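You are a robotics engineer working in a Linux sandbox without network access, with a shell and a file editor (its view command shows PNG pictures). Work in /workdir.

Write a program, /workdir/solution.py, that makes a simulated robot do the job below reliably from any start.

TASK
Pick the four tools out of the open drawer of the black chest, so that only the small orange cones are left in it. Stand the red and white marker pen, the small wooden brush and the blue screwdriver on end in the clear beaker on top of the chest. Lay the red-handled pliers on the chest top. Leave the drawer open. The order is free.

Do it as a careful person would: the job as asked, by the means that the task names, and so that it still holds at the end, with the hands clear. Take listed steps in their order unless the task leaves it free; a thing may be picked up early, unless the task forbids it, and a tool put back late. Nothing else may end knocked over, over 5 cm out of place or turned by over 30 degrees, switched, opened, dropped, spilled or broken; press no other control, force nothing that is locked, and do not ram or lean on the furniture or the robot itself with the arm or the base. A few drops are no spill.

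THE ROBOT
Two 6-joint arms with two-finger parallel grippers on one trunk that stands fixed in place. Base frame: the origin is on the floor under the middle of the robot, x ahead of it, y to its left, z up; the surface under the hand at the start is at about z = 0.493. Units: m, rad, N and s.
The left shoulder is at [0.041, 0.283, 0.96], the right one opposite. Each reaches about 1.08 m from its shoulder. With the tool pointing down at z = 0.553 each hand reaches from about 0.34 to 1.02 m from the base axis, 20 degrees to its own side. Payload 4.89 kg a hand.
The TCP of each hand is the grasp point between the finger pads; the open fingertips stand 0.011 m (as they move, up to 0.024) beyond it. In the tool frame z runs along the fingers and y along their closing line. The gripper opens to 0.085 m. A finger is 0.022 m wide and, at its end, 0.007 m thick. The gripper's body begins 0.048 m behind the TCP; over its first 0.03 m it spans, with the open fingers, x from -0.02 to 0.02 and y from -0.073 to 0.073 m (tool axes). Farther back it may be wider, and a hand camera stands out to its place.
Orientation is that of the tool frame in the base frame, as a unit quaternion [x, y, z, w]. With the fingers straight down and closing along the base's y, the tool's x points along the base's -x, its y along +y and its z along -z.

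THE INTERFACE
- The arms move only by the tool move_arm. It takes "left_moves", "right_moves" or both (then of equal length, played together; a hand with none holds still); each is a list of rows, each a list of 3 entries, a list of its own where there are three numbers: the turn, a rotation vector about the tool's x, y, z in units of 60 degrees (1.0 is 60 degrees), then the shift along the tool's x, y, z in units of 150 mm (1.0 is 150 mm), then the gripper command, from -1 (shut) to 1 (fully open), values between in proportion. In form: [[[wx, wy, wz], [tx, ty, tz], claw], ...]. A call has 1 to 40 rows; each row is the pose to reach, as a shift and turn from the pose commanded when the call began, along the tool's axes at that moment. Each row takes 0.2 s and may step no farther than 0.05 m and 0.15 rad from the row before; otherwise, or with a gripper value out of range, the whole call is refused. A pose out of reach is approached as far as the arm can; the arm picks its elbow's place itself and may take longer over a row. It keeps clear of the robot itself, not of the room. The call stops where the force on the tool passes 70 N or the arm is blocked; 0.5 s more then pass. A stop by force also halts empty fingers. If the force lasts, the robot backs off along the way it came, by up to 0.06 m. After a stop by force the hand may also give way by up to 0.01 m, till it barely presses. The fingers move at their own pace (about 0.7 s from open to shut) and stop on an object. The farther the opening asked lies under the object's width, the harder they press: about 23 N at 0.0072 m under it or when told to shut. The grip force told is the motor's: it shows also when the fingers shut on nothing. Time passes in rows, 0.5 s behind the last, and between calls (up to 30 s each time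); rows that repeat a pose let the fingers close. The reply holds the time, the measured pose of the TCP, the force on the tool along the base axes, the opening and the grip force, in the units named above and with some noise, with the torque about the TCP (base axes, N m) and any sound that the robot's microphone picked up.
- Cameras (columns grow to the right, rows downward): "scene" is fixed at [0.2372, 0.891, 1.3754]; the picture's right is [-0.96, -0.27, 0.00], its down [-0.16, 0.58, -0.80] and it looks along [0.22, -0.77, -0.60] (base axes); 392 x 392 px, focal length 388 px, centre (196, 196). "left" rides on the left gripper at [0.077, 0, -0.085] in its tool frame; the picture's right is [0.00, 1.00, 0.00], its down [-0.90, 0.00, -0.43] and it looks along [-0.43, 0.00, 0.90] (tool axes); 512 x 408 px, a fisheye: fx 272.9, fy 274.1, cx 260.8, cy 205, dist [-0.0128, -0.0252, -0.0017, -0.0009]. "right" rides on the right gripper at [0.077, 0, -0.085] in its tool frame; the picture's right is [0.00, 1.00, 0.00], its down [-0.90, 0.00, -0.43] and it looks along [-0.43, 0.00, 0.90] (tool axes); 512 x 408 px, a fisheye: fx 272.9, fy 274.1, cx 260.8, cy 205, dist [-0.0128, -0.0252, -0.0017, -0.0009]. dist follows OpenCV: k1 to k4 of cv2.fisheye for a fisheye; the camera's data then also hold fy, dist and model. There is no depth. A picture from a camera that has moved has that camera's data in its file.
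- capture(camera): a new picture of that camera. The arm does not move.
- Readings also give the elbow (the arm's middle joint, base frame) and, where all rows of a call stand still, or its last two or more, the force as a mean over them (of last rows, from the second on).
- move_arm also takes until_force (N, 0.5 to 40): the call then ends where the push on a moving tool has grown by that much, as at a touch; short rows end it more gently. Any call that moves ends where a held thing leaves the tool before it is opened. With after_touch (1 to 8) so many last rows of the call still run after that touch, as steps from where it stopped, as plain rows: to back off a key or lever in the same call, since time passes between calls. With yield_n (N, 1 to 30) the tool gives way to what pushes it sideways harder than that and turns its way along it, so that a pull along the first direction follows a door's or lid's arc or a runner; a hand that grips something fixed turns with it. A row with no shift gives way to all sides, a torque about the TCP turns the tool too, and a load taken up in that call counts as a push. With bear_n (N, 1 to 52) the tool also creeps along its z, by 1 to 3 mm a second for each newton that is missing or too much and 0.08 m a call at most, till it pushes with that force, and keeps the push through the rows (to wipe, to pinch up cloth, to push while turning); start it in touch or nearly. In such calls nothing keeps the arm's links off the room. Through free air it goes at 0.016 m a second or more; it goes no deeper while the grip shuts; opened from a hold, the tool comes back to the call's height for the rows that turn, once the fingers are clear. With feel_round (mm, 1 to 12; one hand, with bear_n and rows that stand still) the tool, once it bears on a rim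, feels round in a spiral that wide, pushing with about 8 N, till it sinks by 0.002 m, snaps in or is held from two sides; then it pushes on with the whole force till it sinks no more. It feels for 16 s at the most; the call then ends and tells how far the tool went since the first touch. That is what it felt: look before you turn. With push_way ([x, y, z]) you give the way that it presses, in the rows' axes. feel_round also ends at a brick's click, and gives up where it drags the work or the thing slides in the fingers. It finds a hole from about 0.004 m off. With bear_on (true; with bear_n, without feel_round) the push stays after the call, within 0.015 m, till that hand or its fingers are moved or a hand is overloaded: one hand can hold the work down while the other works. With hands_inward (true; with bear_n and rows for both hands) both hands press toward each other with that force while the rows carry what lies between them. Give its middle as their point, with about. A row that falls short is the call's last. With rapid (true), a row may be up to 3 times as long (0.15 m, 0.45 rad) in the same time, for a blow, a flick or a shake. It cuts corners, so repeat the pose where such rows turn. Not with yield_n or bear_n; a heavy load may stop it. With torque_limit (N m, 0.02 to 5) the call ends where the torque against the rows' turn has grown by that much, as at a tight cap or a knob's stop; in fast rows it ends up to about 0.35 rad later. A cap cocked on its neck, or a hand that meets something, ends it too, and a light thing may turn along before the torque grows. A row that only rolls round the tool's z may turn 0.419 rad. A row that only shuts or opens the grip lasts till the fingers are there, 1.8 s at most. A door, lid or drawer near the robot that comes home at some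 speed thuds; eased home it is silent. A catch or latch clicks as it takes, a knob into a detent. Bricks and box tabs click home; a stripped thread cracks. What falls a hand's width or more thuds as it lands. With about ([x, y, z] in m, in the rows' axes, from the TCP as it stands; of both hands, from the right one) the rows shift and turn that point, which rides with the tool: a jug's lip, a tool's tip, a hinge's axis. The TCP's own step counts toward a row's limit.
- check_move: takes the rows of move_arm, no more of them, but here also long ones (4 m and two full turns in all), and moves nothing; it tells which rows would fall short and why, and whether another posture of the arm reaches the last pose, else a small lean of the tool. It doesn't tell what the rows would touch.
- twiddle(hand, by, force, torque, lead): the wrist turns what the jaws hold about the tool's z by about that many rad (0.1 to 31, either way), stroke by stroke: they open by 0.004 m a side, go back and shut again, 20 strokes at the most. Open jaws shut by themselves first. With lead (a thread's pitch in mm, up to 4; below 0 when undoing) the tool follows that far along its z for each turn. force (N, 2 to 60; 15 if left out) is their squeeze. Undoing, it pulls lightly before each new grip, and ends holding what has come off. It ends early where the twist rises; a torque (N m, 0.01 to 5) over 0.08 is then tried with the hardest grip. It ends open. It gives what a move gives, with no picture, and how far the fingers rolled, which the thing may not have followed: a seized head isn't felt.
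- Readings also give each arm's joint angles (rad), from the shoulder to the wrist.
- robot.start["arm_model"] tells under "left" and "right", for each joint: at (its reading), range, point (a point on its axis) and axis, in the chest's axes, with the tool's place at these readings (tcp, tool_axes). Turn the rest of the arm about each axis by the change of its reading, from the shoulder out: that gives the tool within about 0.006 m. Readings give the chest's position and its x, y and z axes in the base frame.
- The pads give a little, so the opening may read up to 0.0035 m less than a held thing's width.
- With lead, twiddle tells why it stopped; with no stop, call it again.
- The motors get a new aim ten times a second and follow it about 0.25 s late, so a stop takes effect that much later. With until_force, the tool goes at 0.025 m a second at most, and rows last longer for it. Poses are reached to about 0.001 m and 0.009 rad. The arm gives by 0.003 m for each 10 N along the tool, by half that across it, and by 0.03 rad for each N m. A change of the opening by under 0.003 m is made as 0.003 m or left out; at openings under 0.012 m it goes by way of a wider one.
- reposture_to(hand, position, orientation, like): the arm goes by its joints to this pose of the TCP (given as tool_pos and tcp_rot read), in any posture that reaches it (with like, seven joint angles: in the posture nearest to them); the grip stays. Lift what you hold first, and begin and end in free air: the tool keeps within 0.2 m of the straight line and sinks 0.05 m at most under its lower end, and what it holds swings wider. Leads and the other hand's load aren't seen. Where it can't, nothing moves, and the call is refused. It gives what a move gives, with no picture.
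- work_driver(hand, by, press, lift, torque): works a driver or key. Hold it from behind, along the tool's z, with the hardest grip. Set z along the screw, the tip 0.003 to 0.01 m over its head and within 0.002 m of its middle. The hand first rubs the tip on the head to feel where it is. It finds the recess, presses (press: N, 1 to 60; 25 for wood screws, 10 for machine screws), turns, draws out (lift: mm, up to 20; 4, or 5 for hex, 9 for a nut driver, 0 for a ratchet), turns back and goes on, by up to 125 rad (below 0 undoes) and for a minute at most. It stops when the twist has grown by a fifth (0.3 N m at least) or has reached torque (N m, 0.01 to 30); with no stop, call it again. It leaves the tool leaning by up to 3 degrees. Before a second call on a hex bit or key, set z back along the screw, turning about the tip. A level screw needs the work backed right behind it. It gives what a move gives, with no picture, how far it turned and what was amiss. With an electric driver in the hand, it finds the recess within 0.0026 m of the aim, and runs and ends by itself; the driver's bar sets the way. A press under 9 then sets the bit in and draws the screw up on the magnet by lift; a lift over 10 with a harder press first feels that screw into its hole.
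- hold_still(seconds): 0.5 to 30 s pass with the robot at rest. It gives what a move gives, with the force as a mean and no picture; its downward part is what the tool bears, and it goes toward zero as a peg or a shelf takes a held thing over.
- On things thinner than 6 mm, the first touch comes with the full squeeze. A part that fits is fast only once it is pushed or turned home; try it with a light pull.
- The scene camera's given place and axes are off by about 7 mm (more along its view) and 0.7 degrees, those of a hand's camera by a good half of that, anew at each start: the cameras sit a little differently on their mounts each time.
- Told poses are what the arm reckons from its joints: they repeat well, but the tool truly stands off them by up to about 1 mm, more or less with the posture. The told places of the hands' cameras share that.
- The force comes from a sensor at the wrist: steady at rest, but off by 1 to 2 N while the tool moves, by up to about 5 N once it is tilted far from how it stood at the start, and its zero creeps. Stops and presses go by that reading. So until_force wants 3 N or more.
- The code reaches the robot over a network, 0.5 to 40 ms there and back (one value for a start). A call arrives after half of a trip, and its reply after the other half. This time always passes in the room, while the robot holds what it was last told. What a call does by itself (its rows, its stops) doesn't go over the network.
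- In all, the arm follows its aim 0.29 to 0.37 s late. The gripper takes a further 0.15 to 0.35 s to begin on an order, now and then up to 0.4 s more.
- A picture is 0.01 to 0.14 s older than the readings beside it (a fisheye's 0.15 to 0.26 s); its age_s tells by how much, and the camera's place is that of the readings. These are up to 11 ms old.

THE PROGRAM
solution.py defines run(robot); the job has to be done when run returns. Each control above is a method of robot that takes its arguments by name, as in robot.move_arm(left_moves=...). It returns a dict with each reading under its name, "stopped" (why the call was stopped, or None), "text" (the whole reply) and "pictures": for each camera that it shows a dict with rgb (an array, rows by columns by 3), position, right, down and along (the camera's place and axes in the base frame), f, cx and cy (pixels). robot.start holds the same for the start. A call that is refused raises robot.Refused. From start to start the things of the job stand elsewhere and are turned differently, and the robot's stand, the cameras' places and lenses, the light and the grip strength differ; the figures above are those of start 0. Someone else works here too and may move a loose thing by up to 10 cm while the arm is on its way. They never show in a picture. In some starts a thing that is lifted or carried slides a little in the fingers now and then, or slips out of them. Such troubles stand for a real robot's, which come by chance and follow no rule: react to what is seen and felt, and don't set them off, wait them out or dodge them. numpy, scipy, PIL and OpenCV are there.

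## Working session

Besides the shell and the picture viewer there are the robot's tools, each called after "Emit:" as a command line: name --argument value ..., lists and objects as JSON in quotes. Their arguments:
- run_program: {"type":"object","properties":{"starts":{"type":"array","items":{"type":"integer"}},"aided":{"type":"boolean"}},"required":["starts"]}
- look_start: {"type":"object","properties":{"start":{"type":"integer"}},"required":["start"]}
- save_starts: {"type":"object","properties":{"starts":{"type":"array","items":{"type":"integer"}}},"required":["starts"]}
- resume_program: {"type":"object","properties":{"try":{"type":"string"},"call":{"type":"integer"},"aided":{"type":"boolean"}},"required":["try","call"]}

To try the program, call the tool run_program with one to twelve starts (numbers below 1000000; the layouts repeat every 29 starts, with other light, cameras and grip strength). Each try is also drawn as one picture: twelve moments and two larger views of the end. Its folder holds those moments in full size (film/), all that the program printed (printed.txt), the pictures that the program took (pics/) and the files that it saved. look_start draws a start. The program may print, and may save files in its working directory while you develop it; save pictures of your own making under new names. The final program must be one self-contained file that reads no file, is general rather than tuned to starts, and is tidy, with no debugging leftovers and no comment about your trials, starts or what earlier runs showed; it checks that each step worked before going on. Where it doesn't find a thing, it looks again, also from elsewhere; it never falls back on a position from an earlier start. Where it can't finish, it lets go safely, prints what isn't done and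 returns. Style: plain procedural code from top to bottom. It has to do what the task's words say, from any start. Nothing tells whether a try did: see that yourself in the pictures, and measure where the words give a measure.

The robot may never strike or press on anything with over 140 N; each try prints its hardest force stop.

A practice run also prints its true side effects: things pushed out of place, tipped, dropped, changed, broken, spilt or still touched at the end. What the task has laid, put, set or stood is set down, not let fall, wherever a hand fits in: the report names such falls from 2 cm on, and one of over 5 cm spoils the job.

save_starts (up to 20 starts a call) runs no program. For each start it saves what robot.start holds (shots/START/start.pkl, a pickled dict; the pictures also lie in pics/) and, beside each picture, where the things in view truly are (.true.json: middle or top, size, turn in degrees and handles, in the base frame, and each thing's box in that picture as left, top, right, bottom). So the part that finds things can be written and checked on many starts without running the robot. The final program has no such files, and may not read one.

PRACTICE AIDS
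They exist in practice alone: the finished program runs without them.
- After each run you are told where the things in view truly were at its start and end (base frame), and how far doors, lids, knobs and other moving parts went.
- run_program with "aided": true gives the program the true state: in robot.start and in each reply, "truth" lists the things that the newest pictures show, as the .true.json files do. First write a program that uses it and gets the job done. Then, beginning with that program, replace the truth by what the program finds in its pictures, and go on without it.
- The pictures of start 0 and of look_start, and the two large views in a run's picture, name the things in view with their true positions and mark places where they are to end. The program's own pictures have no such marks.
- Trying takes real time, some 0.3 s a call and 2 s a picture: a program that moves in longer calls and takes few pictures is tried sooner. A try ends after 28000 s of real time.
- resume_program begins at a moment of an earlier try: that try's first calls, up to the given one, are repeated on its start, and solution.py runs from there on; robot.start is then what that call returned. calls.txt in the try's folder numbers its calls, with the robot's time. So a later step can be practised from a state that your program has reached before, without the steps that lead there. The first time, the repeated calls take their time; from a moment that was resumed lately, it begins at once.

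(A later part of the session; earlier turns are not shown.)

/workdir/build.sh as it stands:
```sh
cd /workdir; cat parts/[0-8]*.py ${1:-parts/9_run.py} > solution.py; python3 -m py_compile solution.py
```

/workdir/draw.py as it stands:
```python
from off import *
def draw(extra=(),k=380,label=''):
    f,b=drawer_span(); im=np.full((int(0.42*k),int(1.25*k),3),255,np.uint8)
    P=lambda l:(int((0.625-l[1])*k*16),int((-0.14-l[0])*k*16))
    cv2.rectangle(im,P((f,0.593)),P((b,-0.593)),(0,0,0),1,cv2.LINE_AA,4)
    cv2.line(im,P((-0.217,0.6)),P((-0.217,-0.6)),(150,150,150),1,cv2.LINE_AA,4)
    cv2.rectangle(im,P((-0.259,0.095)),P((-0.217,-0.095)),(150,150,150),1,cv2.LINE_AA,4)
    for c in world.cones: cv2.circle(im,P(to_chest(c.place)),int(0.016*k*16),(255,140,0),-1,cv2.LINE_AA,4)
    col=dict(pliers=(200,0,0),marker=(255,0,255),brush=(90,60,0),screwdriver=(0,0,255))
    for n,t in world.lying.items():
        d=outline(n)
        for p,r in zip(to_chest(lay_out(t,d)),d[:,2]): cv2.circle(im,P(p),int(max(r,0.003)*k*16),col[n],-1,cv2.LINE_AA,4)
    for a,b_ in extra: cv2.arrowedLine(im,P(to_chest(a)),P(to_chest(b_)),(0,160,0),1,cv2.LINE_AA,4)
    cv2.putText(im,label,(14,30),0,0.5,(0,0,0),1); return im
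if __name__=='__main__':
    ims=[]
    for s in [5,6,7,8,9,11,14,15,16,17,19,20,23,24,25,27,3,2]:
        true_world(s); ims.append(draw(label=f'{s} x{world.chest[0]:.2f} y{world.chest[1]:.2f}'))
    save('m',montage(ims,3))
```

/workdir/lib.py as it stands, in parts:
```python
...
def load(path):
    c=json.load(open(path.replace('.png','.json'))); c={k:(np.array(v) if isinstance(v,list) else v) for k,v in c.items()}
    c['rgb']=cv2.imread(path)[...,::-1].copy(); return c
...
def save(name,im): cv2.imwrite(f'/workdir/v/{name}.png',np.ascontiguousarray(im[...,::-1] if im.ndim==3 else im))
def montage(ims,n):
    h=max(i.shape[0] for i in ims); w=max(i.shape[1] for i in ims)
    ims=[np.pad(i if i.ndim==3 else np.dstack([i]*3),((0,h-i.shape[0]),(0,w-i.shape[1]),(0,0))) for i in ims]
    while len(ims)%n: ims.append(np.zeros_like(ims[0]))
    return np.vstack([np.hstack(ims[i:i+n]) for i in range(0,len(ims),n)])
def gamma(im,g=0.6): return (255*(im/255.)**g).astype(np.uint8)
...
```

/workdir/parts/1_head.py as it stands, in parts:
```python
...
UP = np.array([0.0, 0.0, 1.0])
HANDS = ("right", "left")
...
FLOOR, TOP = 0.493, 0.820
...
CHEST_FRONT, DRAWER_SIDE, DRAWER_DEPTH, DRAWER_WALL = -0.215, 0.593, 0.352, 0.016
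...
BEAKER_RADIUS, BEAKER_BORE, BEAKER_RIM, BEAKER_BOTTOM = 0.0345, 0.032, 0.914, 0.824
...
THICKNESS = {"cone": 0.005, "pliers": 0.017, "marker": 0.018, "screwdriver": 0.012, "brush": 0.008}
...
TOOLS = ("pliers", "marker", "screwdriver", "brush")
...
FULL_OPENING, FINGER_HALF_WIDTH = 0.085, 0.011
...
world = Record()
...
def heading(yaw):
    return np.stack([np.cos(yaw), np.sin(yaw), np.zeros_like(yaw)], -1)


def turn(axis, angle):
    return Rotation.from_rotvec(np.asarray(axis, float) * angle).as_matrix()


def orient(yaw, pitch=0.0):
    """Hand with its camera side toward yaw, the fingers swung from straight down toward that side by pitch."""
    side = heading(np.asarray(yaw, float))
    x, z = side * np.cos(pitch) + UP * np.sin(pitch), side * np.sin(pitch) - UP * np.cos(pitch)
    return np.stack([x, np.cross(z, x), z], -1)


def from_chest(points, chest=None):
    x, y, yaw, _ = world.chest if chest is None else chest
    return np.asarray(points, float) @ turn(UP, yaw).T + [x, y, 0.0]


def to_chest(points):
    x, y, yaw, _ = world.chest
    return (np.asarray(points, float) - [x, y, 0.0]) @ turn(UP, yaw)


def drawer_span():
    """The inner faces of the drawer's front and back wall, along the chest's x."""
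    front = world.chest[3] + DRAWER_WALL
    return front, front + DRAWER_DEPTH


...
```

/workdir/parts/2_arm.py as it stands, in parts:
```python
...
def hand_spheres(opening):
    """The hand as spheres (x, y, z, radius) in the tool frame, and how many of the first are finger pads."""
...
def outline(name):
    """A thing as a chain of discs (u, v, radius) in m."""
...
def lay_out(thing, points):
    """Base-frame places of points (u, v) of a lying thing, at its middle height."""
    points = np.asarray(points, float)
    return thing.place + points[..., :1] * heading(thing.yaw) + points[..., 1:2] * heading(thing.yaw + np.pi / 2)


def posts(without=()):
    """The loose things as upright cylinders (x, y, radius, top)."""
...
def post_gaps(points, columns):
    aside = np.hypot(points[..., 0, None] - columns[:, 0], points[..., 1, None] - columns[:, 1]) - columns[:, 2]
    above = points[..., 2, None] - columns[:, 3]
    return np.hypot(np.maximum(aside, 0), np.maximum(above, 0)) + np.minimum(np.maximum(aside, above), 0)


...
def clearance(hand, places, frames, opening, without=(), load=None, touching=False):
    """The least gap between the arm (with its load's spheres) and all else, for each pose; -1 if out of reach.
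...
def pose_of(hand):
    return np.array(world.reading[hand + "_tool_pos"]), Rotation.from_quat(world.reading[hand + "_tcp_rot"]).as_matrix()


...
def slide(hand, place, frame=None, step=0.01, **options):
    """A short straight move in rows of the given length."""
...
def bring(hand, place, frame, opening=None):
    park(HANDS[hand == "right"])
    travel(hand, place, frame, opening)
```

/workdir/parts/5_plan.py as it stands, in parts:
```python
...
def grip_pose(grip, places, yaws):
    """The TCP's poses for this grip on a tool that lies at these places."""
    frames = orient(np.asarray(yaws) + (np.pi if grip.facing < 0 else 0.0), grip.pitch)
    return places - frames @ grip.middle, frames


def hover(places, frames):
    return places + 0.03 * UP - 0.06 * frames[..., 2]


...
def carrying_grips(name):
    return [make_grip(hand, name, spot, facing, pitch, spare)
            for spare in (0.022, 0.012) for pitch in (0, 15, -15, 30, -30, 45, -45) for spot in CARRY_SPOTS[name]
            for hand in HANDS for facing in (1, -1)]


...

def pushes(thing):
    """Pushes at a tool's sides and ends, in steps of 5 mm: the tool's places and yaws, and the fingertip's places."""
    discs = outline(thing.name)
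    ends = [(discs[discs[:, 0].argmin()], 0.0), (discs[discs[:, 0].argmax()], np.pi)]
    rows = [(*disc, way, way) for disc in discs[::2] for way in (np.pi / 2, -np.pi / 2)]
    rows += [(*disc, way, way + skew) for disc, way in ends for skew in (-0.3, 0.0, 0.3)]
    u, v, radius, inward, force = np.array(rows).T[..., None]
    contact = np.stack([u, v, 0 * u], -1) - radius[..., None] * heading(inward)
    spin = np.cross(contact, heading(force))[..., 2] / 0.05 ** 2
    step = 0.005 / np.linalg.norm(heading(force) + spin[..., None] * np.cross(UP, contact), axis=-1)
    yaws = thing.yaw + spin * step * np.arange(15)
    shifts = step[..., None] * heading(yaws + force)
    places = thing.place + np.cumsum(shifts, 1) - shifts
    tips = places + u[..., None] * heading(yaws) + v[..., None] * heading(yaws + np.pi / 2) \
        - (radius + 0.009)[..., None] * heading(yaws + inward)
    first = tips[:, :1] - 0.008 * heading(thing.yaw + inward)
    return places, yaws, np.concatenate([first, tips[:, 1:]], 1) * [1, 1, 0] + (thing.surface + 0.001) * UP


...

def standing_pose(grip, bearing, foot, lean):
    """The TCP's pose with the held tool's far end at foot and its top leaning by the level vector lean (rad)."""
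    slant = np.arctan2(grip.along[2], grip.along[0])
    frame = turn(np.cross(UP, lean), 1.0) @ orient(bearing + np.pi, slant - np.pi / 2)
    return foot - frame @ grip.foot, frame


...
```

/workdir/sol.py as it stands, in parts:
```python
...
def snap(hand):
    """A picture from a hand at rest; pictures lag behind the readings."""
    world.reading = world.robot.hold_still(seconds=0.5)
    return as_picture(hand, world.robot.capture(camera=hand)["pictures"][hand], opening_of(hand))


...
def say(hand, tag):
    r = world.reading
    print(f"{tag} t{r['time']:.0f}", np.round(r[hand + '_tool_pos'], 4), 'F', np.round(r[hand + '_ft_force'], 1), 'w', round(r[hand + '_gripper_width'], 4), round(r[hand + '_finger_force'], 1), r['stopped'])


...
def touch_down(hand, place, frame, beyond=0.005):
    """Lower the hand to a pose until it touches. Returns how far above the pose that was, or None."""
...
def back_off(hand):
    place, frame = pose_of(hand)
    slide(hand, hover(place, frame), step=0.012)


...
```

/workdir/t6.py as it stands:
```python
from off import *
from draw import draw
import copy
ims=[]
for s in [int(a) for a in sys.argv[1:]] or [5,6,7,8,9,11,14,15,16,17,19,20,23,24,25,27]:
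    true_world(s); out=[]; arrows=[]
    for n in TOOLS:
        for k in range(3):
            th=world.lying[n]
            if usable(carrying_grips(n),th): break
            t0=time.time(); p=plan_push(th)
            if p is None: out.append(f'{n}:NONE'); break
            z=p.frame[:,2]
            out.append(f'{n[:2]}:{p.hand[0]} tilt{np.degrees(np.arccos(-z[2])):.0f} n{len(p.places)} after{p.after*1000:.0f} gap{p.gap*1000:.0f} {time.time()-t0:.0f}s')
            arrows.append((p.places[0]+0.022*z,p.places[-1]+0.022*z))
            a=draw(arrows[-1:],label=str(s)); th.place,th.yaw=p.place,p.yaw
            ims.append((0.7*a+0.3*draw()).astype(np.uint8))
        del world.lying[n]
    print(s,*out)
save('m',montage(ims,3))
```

View /workdir/v/m.png

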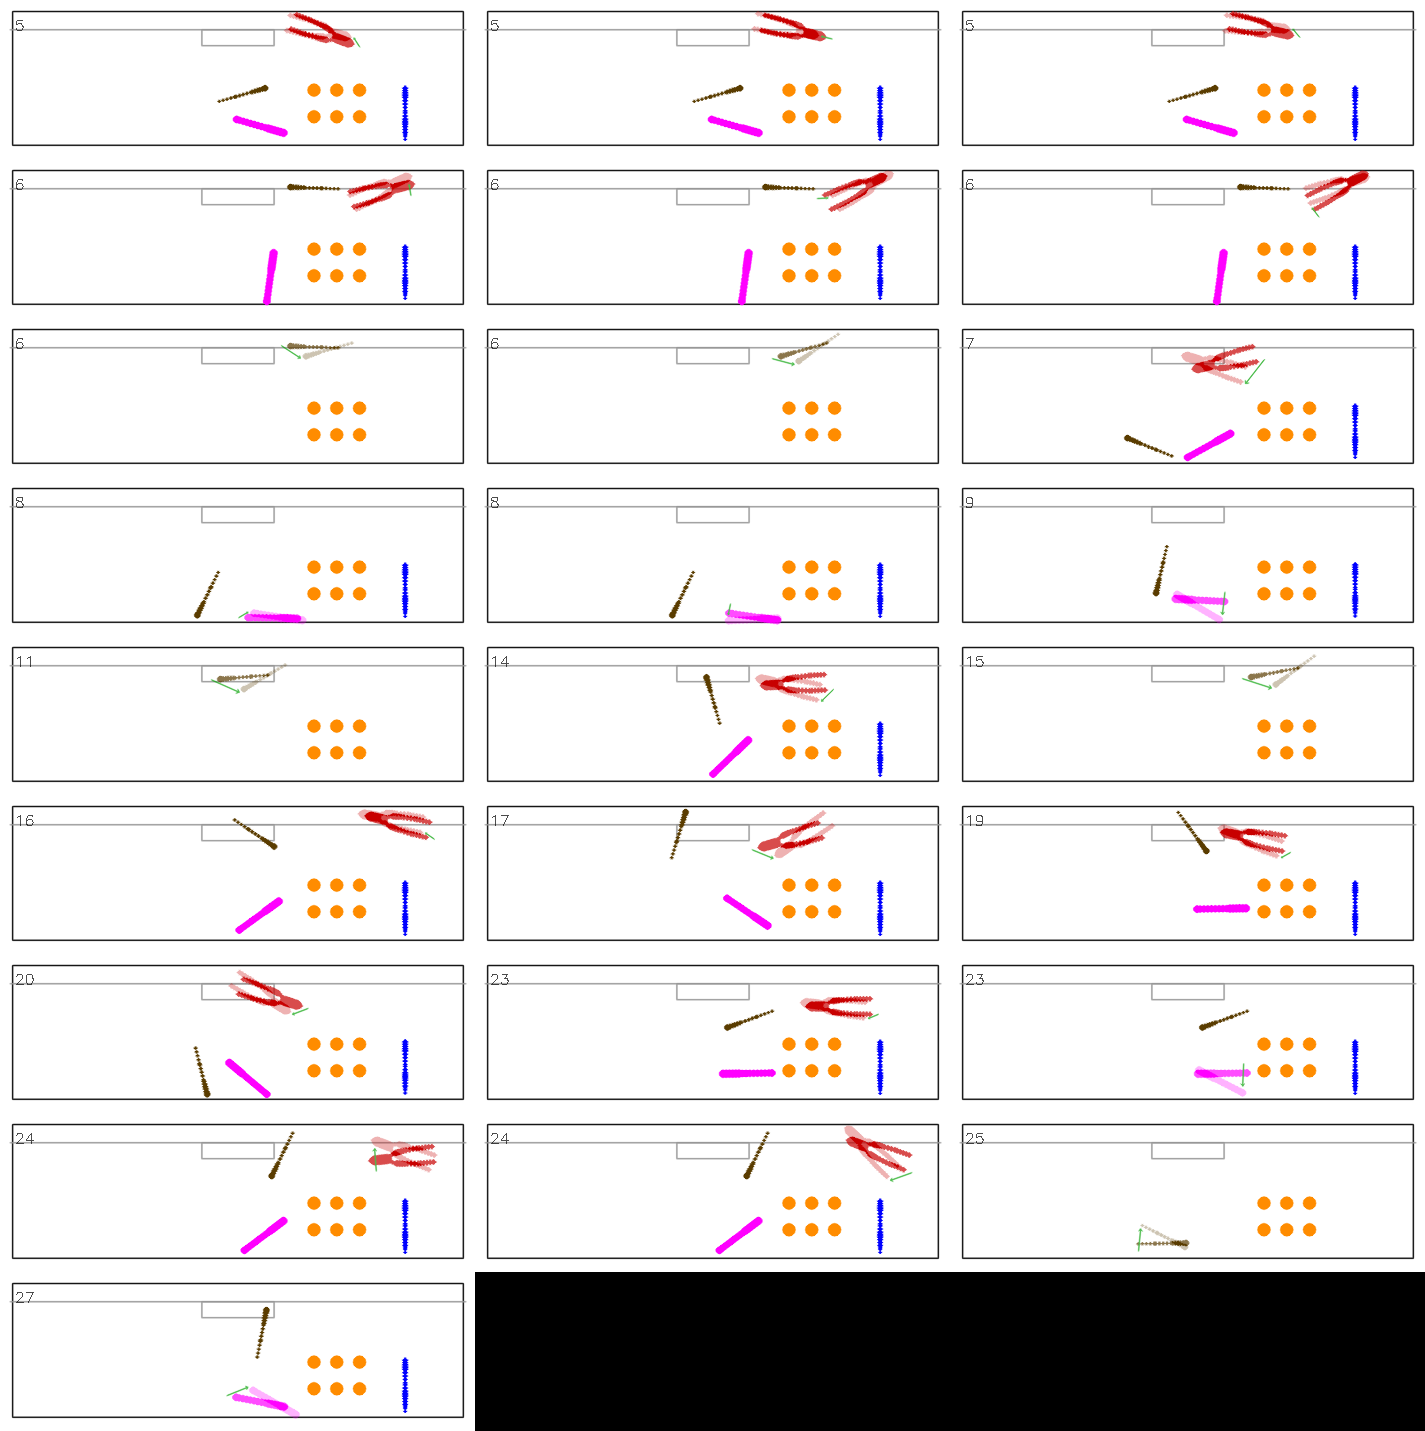

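```bash
cd /workdir && python3 - <<'EOF'
p='parts/5_plan.py'; s=open(p).read()
old=s[s.index('def pushes(thing):'):s.index('def standing_pose(')]
new='''def disc_places(name, places, yaws):
    """The middles of a tool's discs, for any array of its places and yaws."""
    discs = outline(name)
    return (places[..., None, :] + discs[:, :1] * heading(yaws)[..., None, :]
            + discs[:, 1:2] * heading(yaws + np.pi / 2)[..., None, :])


def pushes(thing):
    """How a tool slides and swings under a push at its side or end, in steps of 5 mm.

    Returns its places and yaws, the places of the contact and the push's directions there."""
    discs = outline(thing.name)
    ends = [(discs[discs[:, 0] < discs[:, 0].min() + 1e-6], 0.0), (discs[[discs[:, 0].argmax()]], np.pi)]
    rows = [(*disc, way, way) for disc in discs if abs(disc[0]) > 0.02 for way in (np.pi / 2, -np.pi / 2)]
    rows += [(*disc, way, way + skew) for last, way in ends for disc in last for skew in (-0.3, 0.0, 0.3)]
    u, v, radius, inward, force = np.array(rows).T[..., None]
    u, v = u - radius * np.cos(inward), v - radius * np.sin(inward)
    spin = (u * np.sin(force) - v * np.cos(force)) / 0.05 ** 2
    step = 0.005 / np.hypot(np.cos(force) - spin * v, np.sin(force) + spin * u)
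    yaws = thing.yaw + spin * step * np.arange(15)
    shifts = step[..., None] * heading(yaws + force)
    places = thing.place + np.cumsum(shifts, 1) - shifts
    front, back = drawer_span()
    depth = to_chest(disc_places(thing.name, places, yaws))[..., 0]
    by_wall = np.maximum((front + discs[:, 2] - depth).max(2), 0) - np.maximum((depth + discs[:, 2] - back).max(2), 0)
    places += (by_wall - by_wall[:, :1])[..., None] * heading(world.chest[2])
    contacts = places + u[..., None] * heading(yaws) + v[..., None] * heading(yaws + np.pi / 2)
    return places, yaws, contacts, heading(yaws + inward)


def pushing_holds(thing):
    """Ways to hold the shut hand near a tool: hands, frames, and the TCP's offsets from the pads that can meet it."""
    pads = hand_spheres(0.0)[0][:hand_spheres(0.0)[1]]
    thickness, holds = THICKNESS[thing.name], []
    for hand, tilt, way, twist in itertools.product(HANDS, (0.2, 0.4, 0.55), np.arange(12), np.arange(4)):
        frame = orient(world.chest[2] + way * np.pi / 6, tilt) @ turn(UP, twist * np.pi / 2)
        balls = pads[:, :3] @ frame.T
        balls[:, 2] += (rise := 0.35 * thickness - 0.0018 - (balls[:, 2] - pads[:, 3]).min())
        low = balls[:, 2] < max(thickness, 0.011)
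        middle = balls[low].mean(0) * [1, 1, 0]
        holds.append((hand, frame, (rise - thickness / 2) * UP - middle, (balls - middle) * low[:, None], pads[:, 3] * low))
    return map(np.array, zip(*holds))


def plan_push(thing):
    """The push with shut fingers that best swings a tool out to where it can be gripped; or None."""
    name = thing.name
    places, yaws, contacts, ways = pushes(thing)
    points = disc_places(name, places, yaws)
    harmless = np.abs(yaws - thing.yaw) < 1.0
    for others, margin in ((posts(without=TOOLS), 0.025), (posts(without=(name,)), 0.005)):
        gaps = (post_gaps(points, others).min(3) - outline(name)[:, 2]).min(2)
        harmless &= np.minimum.accumulate(gaps, 1) > np.minimum(margin, gaps[:, :1] - 0.002)
    hands, frames, offsets, balls, radii = pushing_holds(thing)

    def path(index, hold, step):
        way = ways[index, step]
        reach = ((balls[hold] * way[..., None, :]).sum(-1) + radii[hold]).max(-1)
        return contacts[index, step] + offsets[hold] - way * (reach + 0.006 * (step == 0))[..., None]

    def room(holds, tcp, without=()):
        gaps = np.zeros(len(holds))
        for hand in HANDS:
            own = hands[holds] == hand
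            gaps[own] = clearance(hand, tcp[own], frames[holds[own]], 0.0, without, touching=True)
        return gaps

    every = np.arange(len(hands))
    fitting = every[np.max([room(every, end + offsets, (name,)) for end in lay_out(thing, [(-0.06, 0), (0.06, 0)])], 0) > -0.01]
    options = []
    for index in np.flatnonzero(harmless[:, 4]):
        holds, gaps = fitting, np.full(len(fitting), 0.006)
        for share in (0.0, 1.0, 0.5, 0.15):
            first = path(index, holds, 0)
            gaps = np.minimum(gaps, room(holds, first + share * (hover(first, frames[holds]) - first)))
            holds, gaps = holds[gaps > 0.002], gaps[gaps > 0.002]
        for last in (4, 7, 10, 14):
            end = path(index, holds, last)
            gaps = np.minimum.reduce([gaps, room(holds, end, (name,)) - 0.004,
                                      room(holds, hover(end, frames[holds]), (name,))])
            holds, gaps = holds[gaps > 0.002], gaps[gaps > 0.002]
            if harmless[index, last] and len(holds):
                best = np.argmax(gaps - 0.004 * frames[holds, 2, 2])
                options.append((index, last, holds[best], gaps[best]))
    if not options:
        return None
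    index, last, hold, gaps = map(np.array, zip(*options))
    grips = [grip for grip in carrying_grips(name) if grip.opening > grip.width + 0.02 and abs(grip.pitch) < 0.6]
    after = np.max([clearance(grip.hand, *grip_pose(grip, places[index, last], yaws[index, last]), grip.opening,
                              (name,), touching=True) for grip in grips], 0)
    sideways = np.abs((ways[index, 0] * heading(thing.yaw + np.pi / 2)).sum(1))
    best = np.argmax(np.minimum(after, 0.025) + 2 * gaps + 0.008 * sideways - 0.0002 * last)
    index, last, hold = index[best], last[best], hold[best]
    return Record(hand=hands[hold], places=path(index, hold, np.arange(last + 1)), frame=frames[hold],
                  place=places[index, last], yaw=yaws[index, last], after=after[best], gap=gaps[best])


'''
s=s.replace(old,new)
open(p,'w').write(s)
EOF
python3 t6.py
```

```text
5 pl:r tilt23 n8 after24 gap6 15s
6 pl:r tilt32 n11 after17 gap6 8s br:r tilt32 n11 after-0 gap3 3s br:r tilt32 n15 after29 gap4 3s
7 pl:r tilt32 n15 after33 gap6 9s
8 ma:r tilt23 n15 after26 gap6 3s
9 ma:r tilt23 n11 after29 gap6 10s
11 br:l tilt32 n8 after26 gap6 3s
14 pl:r tilt23 n11 after26 gap6 30s
15 br:r tilt32 n11 after31 gap3 8s
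16 pl:r tilt23 n15 after3 gap6 9s pl:r tilt23 n8 after24 gap6 15s
17 pl:r tilt23 n11 after26 gap6 13s
19 pl:r tilt32 n5 after29 gap4 13s
20 pl:r tilt23 n5 after28 gap6 10s
23 pl:r tilt11 n5 after25 gap6 16s ma:r tilt11 n5 after26 gap6 11s
24 pl:r tilt32 n5 after33 gap4 6s
25 br:l tilt23 n15 after26 gap6 5s
27 ma:r tilt23 n8 after26 gap6 9s
```

View /workdir/v/m.png

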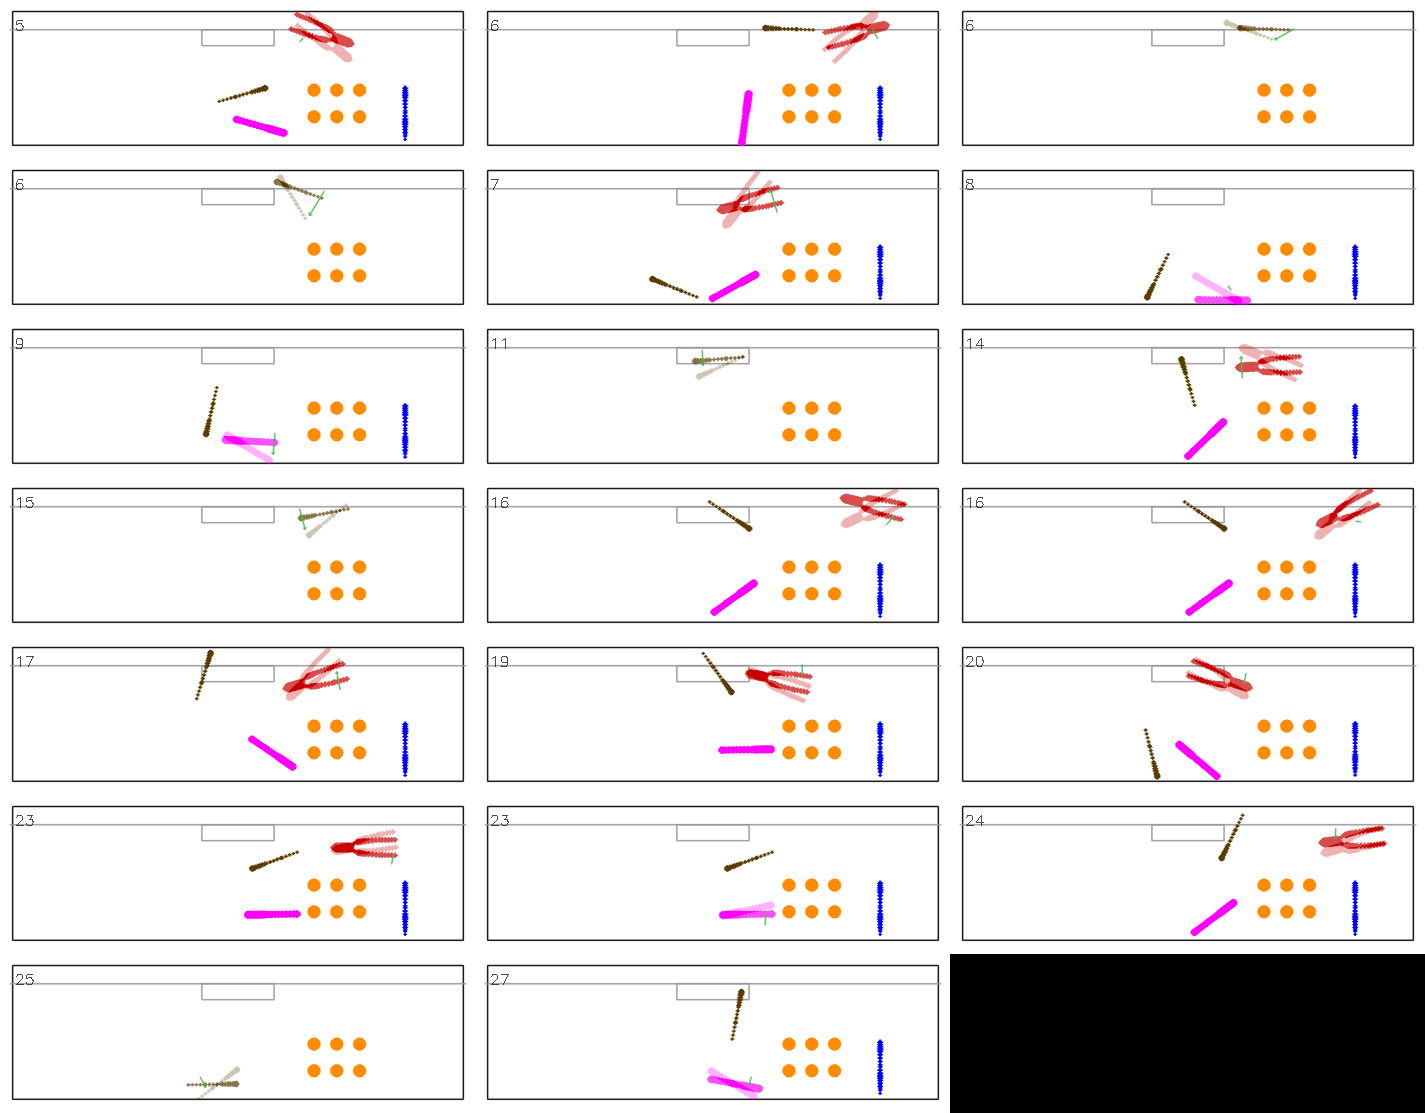

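```bash
cd /workdir && python3 - <<'EOF'
p='parts/5_plan.py'; s=open(p).read()
old=s[s.index('def pushes(thing):'):s.index('def standing_pose(')]
new='''def pushes(thing):
    """How a tool slides and swings under pushes at its sides and ends, in steps of 5 mm.

    Returns its places and yaws, the places of the contact, the push's directions, and which steps do no harm."""
    name, discs = thing.name, outline(thing.name)
    ends = [(discs[discs[:, 0] < discs[:, 0].min() + 1e-6], 0.0), (discs[[discs[:, 0].argmax()]], np.pi)]
    rows = [(*disc, way, way) for disc in discs if abs(disc[0]) > 0.01 for way in (np.pi / 2, -np.pi / 2)]
    rows += [(*disc, way, way + skew) for last, way in ends for disc in last for skew in (-0.3, 0.0, 0.3)]
    u, v, radius, inward, force = np.array(rows).T[..., None]
    u, v = u - radius * np.cos(inward), v - radius * np.sin(inward)
    spin = (u * np.sin(force) - v * np.cos(force)) / 0.05 ** 2
    step = 0.005 / np.hypot(np.cos(force) - spin * v, np.sin(force) + spin * u)
    yaws = thing.yaw + spin * step * np.arange(15)
    shifts = step[..., None] * heading(yaws + force)
    places = thing.place + np.cumsum(shifts, 1) - shifts
    front, back = drawer_span()
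    depth = to_chest(disc_places(name, places, yaws))[..., 0]
    by_wall = np.maximum((front + discs[:, 2] - depth).max(2), 0) - np.maximum((depth + discs[:, 2] - back).max(2), 0)
    by_wall -= by_wall[:, :1]
    places += by_wall[..., None] * heading(world.chest[2])
    harmless = (np.abs(yaws - thing.yaw) < 1.0) & (by_wall * np.cos(yaws + force - world.chest[2]) > -0.001)
    points = disc_places(name, places, yaws)
    harmless &= np.abs(to_chest(points)[..., 1]).max(2) < DRAWER_SIDE
    for others, margin in ((posts(without=TOOLS), 0.025), (posts(without=(name,)), 0.005)):
        gaps = (post_gaps(points, others).min(3) - discs[:, 2]).min(2)
        harmless &= gaps > np.minimum(margin, gaps[:, :1] - 0.002)
    contacts = places + u[..., None] * heading(yaws) + v[..., None] * heading(yaws + np.pi / 2)
    return places, yaws, contacts, heading(yaws + inward), np.logical_and.accumulate(harmless, 1)


def pushing_holds(hand, thickness):
    """Ways to hold the shut hand low beside a tool: its frames, the TCP's heights and the pads that can meet it."""
    spheres, count = hand_spheres(0.0)
    frames = np.array([orient(world.chest[2] + way * np.pi / 6, tilt) @ turn(UP, twist * np.pi / 2)
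                       for tilt in (0.2, 0.4, 0.55) for way in range(12) for twist in range(4)])
    balls, radii = spheres[:count, :3] @ frames.transpose(0, 2, 1), spheres[:count, 3]
    heights = 0.35 * thickness - 0.0018 - (balls[..., 2] - radii).min(1)
    low = balls[..., 2] + heights[:, None] < max(thickness, 0.011)
    middles = (balls * low[..., None]).sum(1) / low.sum(1)[:, None] * [1, 1, 0]
    offsets = np.outer(heights - thickness / 2, UP) - middles
    return Record(hand=hand, frames=frames, offsets=offsets, balls=(balls - middles[:, None]) * low[..., None],
                  radii=radii * low)


def fit_push(holds, name, contacts, ways):
    """The roomiest of the holds for one push, as the TCP's places and frame; or None."""
    reach = (np.einsum("hbk,sk->hsb", holds.balls, ways) + holds.radii[:, None]).max(2)
    reach[:, 0] += 0.006
    paths = contacts + holds.offsets[:, None] - reach[..., None] * ways
    rise = hover(0 * UP, holds.frames)
    checks = [(paths[:, 0] + share * rise, (), 0.0) for share in (0.0, 1.0, 0.5, 0.15)]
    checks += [(paths[:, step], (name,), 0.004) for step in (-1, len(ways) // 2)] + [(paths[:, -1] + rise, (name,), 0.0)]
    gaps = np.full(len(paths), 0.008)
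    for places, without, margin in checks:
        left = gaps > 0.003
        if left.any():
            gaps[left] = np.minimum(gaps[left], clearance(holds.hand, places[left], holds.frames[left], 0.0, without,
                                                          touching=True) - margin)
    best = np.argmax(gaps - 0.003 * holds.frames[:, 2, 2] * (gaps > 0.003))
    return Record(hand=holds.hand, places=paths[best], frame=holds.frames[best], gap=gaps[best]) if gaps[best] > 0.003 else None


def plan_push(thing):
    """The push with shut fingers that best swings a tool out to where it can be gripped; or None."""
    name = thing.name
    places, yaws, contacts, ways, harmless = pushes(thing)
    index, last = np.nonzero(harmless & np.isin(np.arange(15), (4, 7, 10, 14)))
    if not len(index):
        return None
    grips = [grip for grip in carrying_grips(name) if grip.opening > grip.width + 0.02 and abs(grip.pitch) < 0.6]
    room = np.max([clearance(grip.hand, *grip_pose(grip, places[index, last], yaws[index, last]), grip.opening,
                             (name,), touching=True) for grip in grips], 0)
    sideways = np.abs(ways[index, 0] @ heading(thing.yaw + np.pi / 2))
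    off_lane = np.abs(to_chest(places[index, last])[:, 0] - np.mean(drawer_span()))
    worth = np.minimum(room, 0.024) + 0.008 * sideways - 0.2 * off_lane - 0.0001 * last
    holds = [pushing_holds(hand, THICKNESS[name]) for hand in HANDS]
    for option in np.argsort(-worth):
        steps = index[option], slice(last[option] + 1)
        fits = [fit for fit in (fit_push(hold, name, contacts[steps], ways[steps]) for hold in holds) if fit]
        if fits:
            plan = max(fits, key=lambda fit: round(fit.gap, 3))
            plan.place, plan.yaw, plan.after = places[steps][-1], yaws[steps][-1], room[option]
            return plan
    return None


'''
s=s.replace(old,new)
open(p,'w').write(s)
EOF
python3 t6.py
```

```text
5 pl:r tilt32 n8 after23 gap4 8s
6 pl:r tilt11 n11 after8 gap7 17s br:r tilt32 n5 after-24 gap6 4s br:r tilt32 n11 after2 gap6 3s br:r tilt32 n15 after27 gap3 1s
7 pl:l tilt32 n11 after35 gap3 5s
8 marker:NONE
9 ma:l tilt23 n15 after38 gap5 3s
11 br:l tilt32 n8 after25 gap5 3s
14 pl:r tilt23 n8 after25 gap5 4s
15 br:r tilt32 n11 after31 gap3 3s
16 pl:r tilt23 n5 after-38 gap7 9s pl:r tilt32 n5 after-23 gap7 5s pl:r tilt32 n8 after-13 gap4 6s
17 pl:r tilt32 n8 after28 gap4 4s
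19 pl:r tilt32 n8 after33 gap3 4s
20 pl:r tilt32 n15 after39 gap4 3s
23 pl:r tilt23 n8 after24 gap5 3s ma:r tilt11 n15 after38 gap6 4s
24 pl:r tilt32 n11 after35 gap4 4s
25 br:l tilt23 n15 after35 gap3 3s
27 ma:r tilt23 n15 after37 gap4 3s
```

View /workdir/v/m.png

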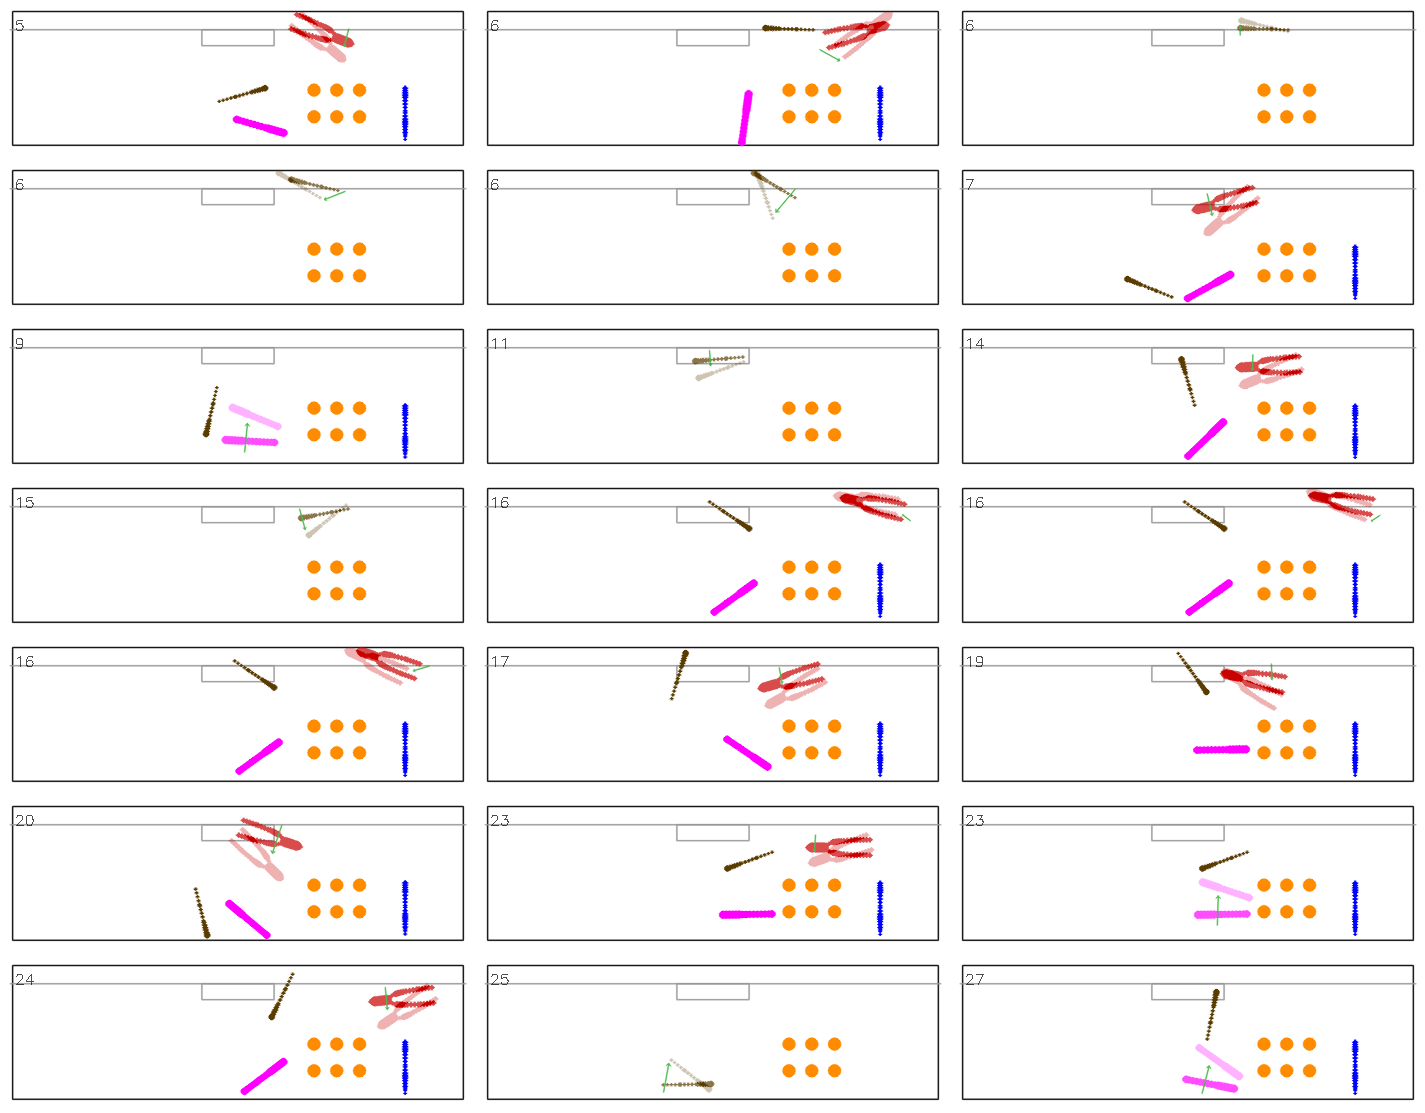

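```bash
cd /workdir && cat > parts/x_drag.py <<'EOF'
def setup(robot):
    world.robot, world.reading = robot, robot.start
    world.base = {h: np.add(robot.start["arm_model"][h]["point"][0], robot.start["chest position"]) for h in HANDS}
    world.mount = {hand: np.zeros(6) for hand in HANDS}
    world.asked = {hand: FULL_OPENING for hand in HANDS}
    world.cones, world.lying, world.held, world.stood, world.beaker = [], {}, {}, {}, None
NAMES={'pliers':'pliers','marker':'marker pen','brush':'dusting brush','screwdriver':'precision screwdriver'}
def true_world(robot):
    T={t['name']:t for t in robot.start['truth']}
    world.chest=np.array([*T['black chest top']['top'][:2],0,-0.537])
    world.cones=[Record(name='cone',place=from_chest([x,y,FLOOR+0.0025]),yaw=0.) for x in (-0.446,-0.376) for y in (-0.32,-0.26,-0.2)]
    for n,full in NAMES.items():
        if full not in T: continue
        yaw=np.radians(180 if n=='screwdriver' else T[full]['yaw']); c=np.array(T[full]['centre'])
        if n=='pliers': c=c+0.008*heading(yaw+np.pi/2)
        c[2]=FLOOR+THICKNESS[n]/2
        world.lying[n]=Record(name=n,place=c,yaw=yaw,surface=FLOOR,score=0,seen=0,steepness=0)
    world.beaker=np.array([*T['lab beaker']['centre'][:2],BEAKER_RIM])

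def press_drag(name, uv, way, length, hand='right'):
    thing=world.lying[name]
    top=lay_out(thing,uv)+THICKNESS[name]/2*UP+way*-0.003
    spheres,count=hand_spheres(0.0)
    best=None
    for tilt in (0.3,0.4,0.5,0.6):
        for w in range(12):
            for tw in range(4):
                f=orient(w*np.pi/6,tilt)@turn(UP,tw*np.pi/2)
                b=spheres[:count,:3]@f.T; z=b[:,2]-spheres[:count,3]
                low=b[z<z.min()+0.0005].mean(0); low[2]=z.min()
                p=top-low
                g=clearance(hand,[p,p+way*length,hover(p,f),p-0.004*UP],[f]*4,0.0,(name,),touching=True).min()
                g=min(g,0.008)-0.002*tilt
                if best is None or g>best[0]: best=(g,p,f,tilt,w,tw)
    print(name,best[0],best[3:])
    _,p,f=best[:3]
    bring(hand,hover(p,f),f,0.0); snap(hand)
    print('early',touch_down(hand,p,f,0.012))
    snap(hand)
    here=pose_of(hand)[0]
    for k in (1,2,3):
        slide(hand,here*[1,1,0]+pose_of(hand)[0]*UP+way*length*k/3,f,0.002,bear_n=4,push_way=(f.T@-UP).tolist()); say(hand,'drag'); snap(hand)
    back_off(hand); snap(hand)
    world.robot.hold_still(seconds=5); snap(hand)

def run(robot):
    setup(robot); true_world(robot)
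    X=np.array([1.,0,0])
    loc={n:to_chest(t.place)[0] for n,t in world.lying.items()}; print(loc)
    if loc['marker']<-0.5: press_drag('marker',(0.0,0.0),X,0.05)
    elif loc['brush']>-0.225: press_drag('brush',(0.034,0.0),-X,0.05)
    else:
        t=world.lying['pliers']; uv=min([(-0.06,0.02),(-0.06,-0.02)],key=lambda uv:lay_out(t,uv)[0])
        press_drag('pliers',uv,-X,0.05)
EOF
./build.sh parts/x_drag.py
```

```text
(no output)
```

Emit:
run_program --starts '[6,8,16]' --aided true

```text
start 6: the program ran to its end; ended at 43 s after 24 calls; force stops 0; side effects: none; picture: runs/008_start6/film.png
truly, at the start (base frame, m): precision screwdriver middle [0.618, -0.185, 0.5], turned -90.0 degrees; lab beaker middle [0.984, 0.069, 0.867], turned 117.0 degrees; dusting brush middle [0.84, 0.055, 0.498], turned 88.0 degrees; marker pen middle [0.606, 0.17, 0.502], turned -8.0 degrees; pliers middle [0.823, -0.127, 0.501], turned -76.0 degrees; black chest top top [1.055, 0.255, 0.82], turned -90.0 degrees
truly, at the end (base frame, m): precision screwdriver middle [0.618, -0.185, 0.5], turned -90.0 degrees; lab beaker middle [0.984, 0.069, 0.867], turned 117.0 degrees; dusting brush middle [0.786, 0.055, 0.498], turned 88.0 degrees; marker pen middle [0.606, 0.17, 0.502], turned -8.0 degrees; pliers middle [0.823, -0.127, 0.501], turned -76.0 degrees; black chest top top [1.055, 0.255, 0.82], turned -90.0 degrees; track cone middle [0.679, 0.055, 0.512], turned -51.0 degrees; track cone middle [0.679, -0.005, 0.512], turned -38.0 degrees; track cone middle [0.609, 0.055, 0.512], turned -90.0 degrees; track cone middle [0.679, -0.065, 0.512], turned -25.0 degrees; track cone middle [0.609, -0.005, 0.512], turned -77.0 degrees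; second black chest drawer middle [0.647, 0.255, 0.526], slid to 0.3401 (shut 0.0, open 0.343); track cone middle [0.609, -0.065, 0.512], turned -64.0 degrees; top black chest drawer middle [0.988, 0.255, 0.695], slid to 0.0 (shut 0.0, open 0.343); third black chest drawer middle [0.986, 0.255, 0.344], slid to 0.0 (shut 0.0, open 0.343)
truly, parts that move: second black chest drawer slides from 0 (shut) to 343 (open) mm: 340 at the start, 340 to 340.1 on the way, 340.1 at the end; top black chest drawer slides from 0 (shut) to 343 (open) mm: 0 at the start, 0 to 0 on the way, 0 at the end; third black chest drawer slides from 0 (shut) to 343 (open) mm: 0 at the start, 0 to 0 on the way, 0 at the end
{'pliers': np.float64(-0.22423763418979203), 'marker': np.float64(-0.44899999999999995), 'brush': np.float64(-0.21499999999999997), 'screwdriver': np.float64(-0.43699999999999994)}
brush 0.0068000000000000005 (0.6, 0, 1)
down t19 [0.8359 0.0891 0.5283] F [-1.8  0.9 -0.3] w 0.0 11.6 None
touch t22 [0.8359 0.0896 0.5237] F [-2.1 -0.4  0.2] w 0.0 11.8 stopped in row 12 (right hand): the force on the tool changed by as much as was asked; the commanded pose now lies on the row's line, as far along as the tool got
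early 2.5454359493415346e-05
drag t25 [0.8195 0.0893 0.5233] F [0.4 0.9 3.7] w 0.0 11.8 None
drag t29 [0.8016 0.0904 0.5238] F [0.1 1.1 4.7] w 0.0 11.9 None
drag t32 [0.7857 0.0901 0.5237] F [0.  0.5 4.3] w 0.0 11.7 None

start 8: the program ran to its end; ended at 43 s after 24 calls; force stops 0; side effects: none; picture: runs/008_start8/film.png
truly, at the start (base frame, m): precision screwdriver middle [0.618, -0.235, 0.5], turned -90.0 degrees; lab beaker middle [0.884, -0.3, 0.867], turned 20.0 degrees; dusting brush middle [0.608, 0.285, 0.498], turned 154.0 degrees; marker pen middle [0.545, 0.113, 0.502], turned -91.0 degrees; pliers middle [0.774, 0.071, 0.501], turned -114.0 degrees; black chest top top [1.055, 0.205, 0.82], turned -90.0 degrees
truly, at the end (base frame, m): precision screwdriver middle [0.619, -0.235, 0.5], turned -90.0 degrees; lab beaker middle [0.884, -0.3, 0.867], turned 20.0 degrees; dusting brush middle [0.608, 0.285, 0.498], turned 154.0 degrees; marker pen middle [0.56, 0.113, 0.503], turned -90.0 degrees; pliers middle [0.774, 0.071, 0.501], turned -114.0 degrees; black chest top top [1.055, 0.205, 0.82], turned -90.0 degrees; second black chest drawer middle [0.647, 0.205, 0.526], slid to 0.34 (shut 0.0, open 0.343); track cone middle [0.609, 0.005, 0.512], turned -90.0 degrees; track cone middle [0.679, 0.005, 0.512], turned -51.0 degrees; track cone middle [0.609, -0.055, 0.512], turned -77.0 degrees; track cone middle [0.679, -0.055, 0.512], turned -38.0 degrees; track cone middle [0.609, -0.115, 0.512], turned -64.0 degrees; track cone middle [0.679, -0.115, 0.512], turned -25.0 degrees; top black chest drawer middle [0.988, 0.205, 0.695], slid to 0.0 (shut 0.0, open 0.343)
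truly, parts that move: second black chest drawer slides from 0 (shut) to 343 (open) mm: 340 at the start, 340 to 340 on the way, 340 at the end; top black chest drawer slides from 0 (shut) to 343 (open) mm: 0 at the start, 0 to 0 on the way, 0 at the end
{'pliers': np.float64(-0.27369163633885907), 'marker': np.float64(-0.5099999999999999), 'brush': np.float64(-0.44699999999999995), 'screwdriver': np.float64(-0.43699999999999994)}
marker -0.0051207305908203115 (0.6, 6, 1)
down t19 [0.5515 0.1124 0.5379] F [ 1.6 -1.2 -0.8] w 0.0 23.5 None
touch t22 [0.5517 0.1133 0.5319] F [ 0.7 -0.6 -0.1] w 0.0 23.0 stopped in row 12 (right hand): the force on the tool changed by as much as was asked; the commanded pose now lies on the row's line, as far along as the tool got
early -0.0017745456405066085
drag t25 [0.5689 0.1128 0.5317] F [ 1.6 -1.2  3.3] w 0.0 23.3 None
drag t29 [0.5838 0.1137 0.5255] F [ 1.2 -0.8 -0.8] w 0.0 23.6 None
drag t32 [0.6009 0.1139 0.5153] F [-1.5  0.2  4.6] w 0.0 23.4 None

start 16: the program ran to its end; ended at 44 s after 24 calls; force stops 0; side effects: none; picture: runs/008_start16/film.png
truly, at the start (base frame, m): precision screwdriver middle [0.618, -0.135, 0.5], turned -90.0 degrees; lab beaker middle [0.941, -0.065, 0.867], turned 18.0 degrees; dusting brush middle [0.815, 0.261, 0.498], turned -124.0 degrees; marker pen middle [0.599, 0.249, 0.502], turned -54.0 degrees; pliers middle [0.851, -0.116, 0.501], turned 77.0 degrees; black chest top top [1.055, 0.305, 0.82], turned -90.0 degrees
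truly, at the end (base frame, m): precision screwdriver middle [0.618, -0.135, 0.5], turned -90.0 degrees; lab beaker middle [0.941, -0.065, 0.867], turned 18.0 degrees; dusting brush middle [0.815, 0.261, 0.498], turned -124.0 degrees; marker pen middle [0.599, 0.249, 0.502], turned -54.0 degrees; pliers middle [0.85, -0.116, 0.501], turned 77.0 degrees; black chest top top [1.055, 0.305, 0.82], turned -90.0 degrees; screwdriver swivel top middle [0.679, -0.135, 0.5], turned to 0.0 degrees (shut 0.0, open 360.0); track cone middle [0.679, -0.015, 0.512], turned -25.0 degrees; size triple-zero cross bit middle [0.559, -0.135, 0.5], turned -90.0 degrees; track cone middle [0.609, -0.015, 0.512], turned -64.0 degrees; track cone middle [0.679, 0.045, 0.512], turned -38.0 degrees; track cone middle [0.609, 0.045, 0.512], turned -77.0 degrees; track cone middle [0.679, 0.105, 0.512], turned -51.0 degrees; track cone middle [0.609, 0.105, 0.512], turned -90.0 degrees
truly, parts that move: screwdriver swivel top turns from 0 (shut) to 360 (open) degrees: 0 at the start, 0 to 0 on the way, 0 at the end
{'pliers': np.float64(-0.21179496051828184), 'marker': np.float64(-0.45599999999999996), 'brush': np.float64(-0.24), 'screwdriver': np.float64(-0.43699999999999994)}
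pliers 0.0072 (0.4, 0, 1)
down t18 [ 0.8091 -0.1679  0.5388] F [ 0.2 -1.1  0. ] w 0.0 29.0 None
touch t22 [ 0.8084 -0.1678  0.5315] F [-0.3 -1.7  1.1] w 0.0 28.9 stopped in row 14 (right hand): the force on the tool changed by as much as was asked; the commanded pose now lies on the row's line, as far along as the tool got
early -0.002544382873096107
drag t25 [ 0.7915 -0.1681  0.5291] F [ 0.1 -0.2  0.4] w 0.0 29.1 None
drag t29 [ 0.7769 -0.1675  0.5182] F [ 3.  -0.2  5.7] w 0.0 29.1 None
drag t33 [ 0.7577 -0.168   0.5182] F [ 2.8 -1.8  3.6] w 0.0 28.9 None
```

```bash
cd /workdir && python3 - <<'EOF'
import glob
from lib import *
ims=[]
for s in (6,8,16):
    fs=[f for f in sorted(glob.glob(f'runs/008_start{s}/pics/*.png')) if '000_' not in f]
    ims+=[gamma(load(fs[i])['rgb'][60:370,70:450],0.7) for i in (0,1,2,5)]
save('m',montage(ims,4))
EOF
```

```text
(no output)
```

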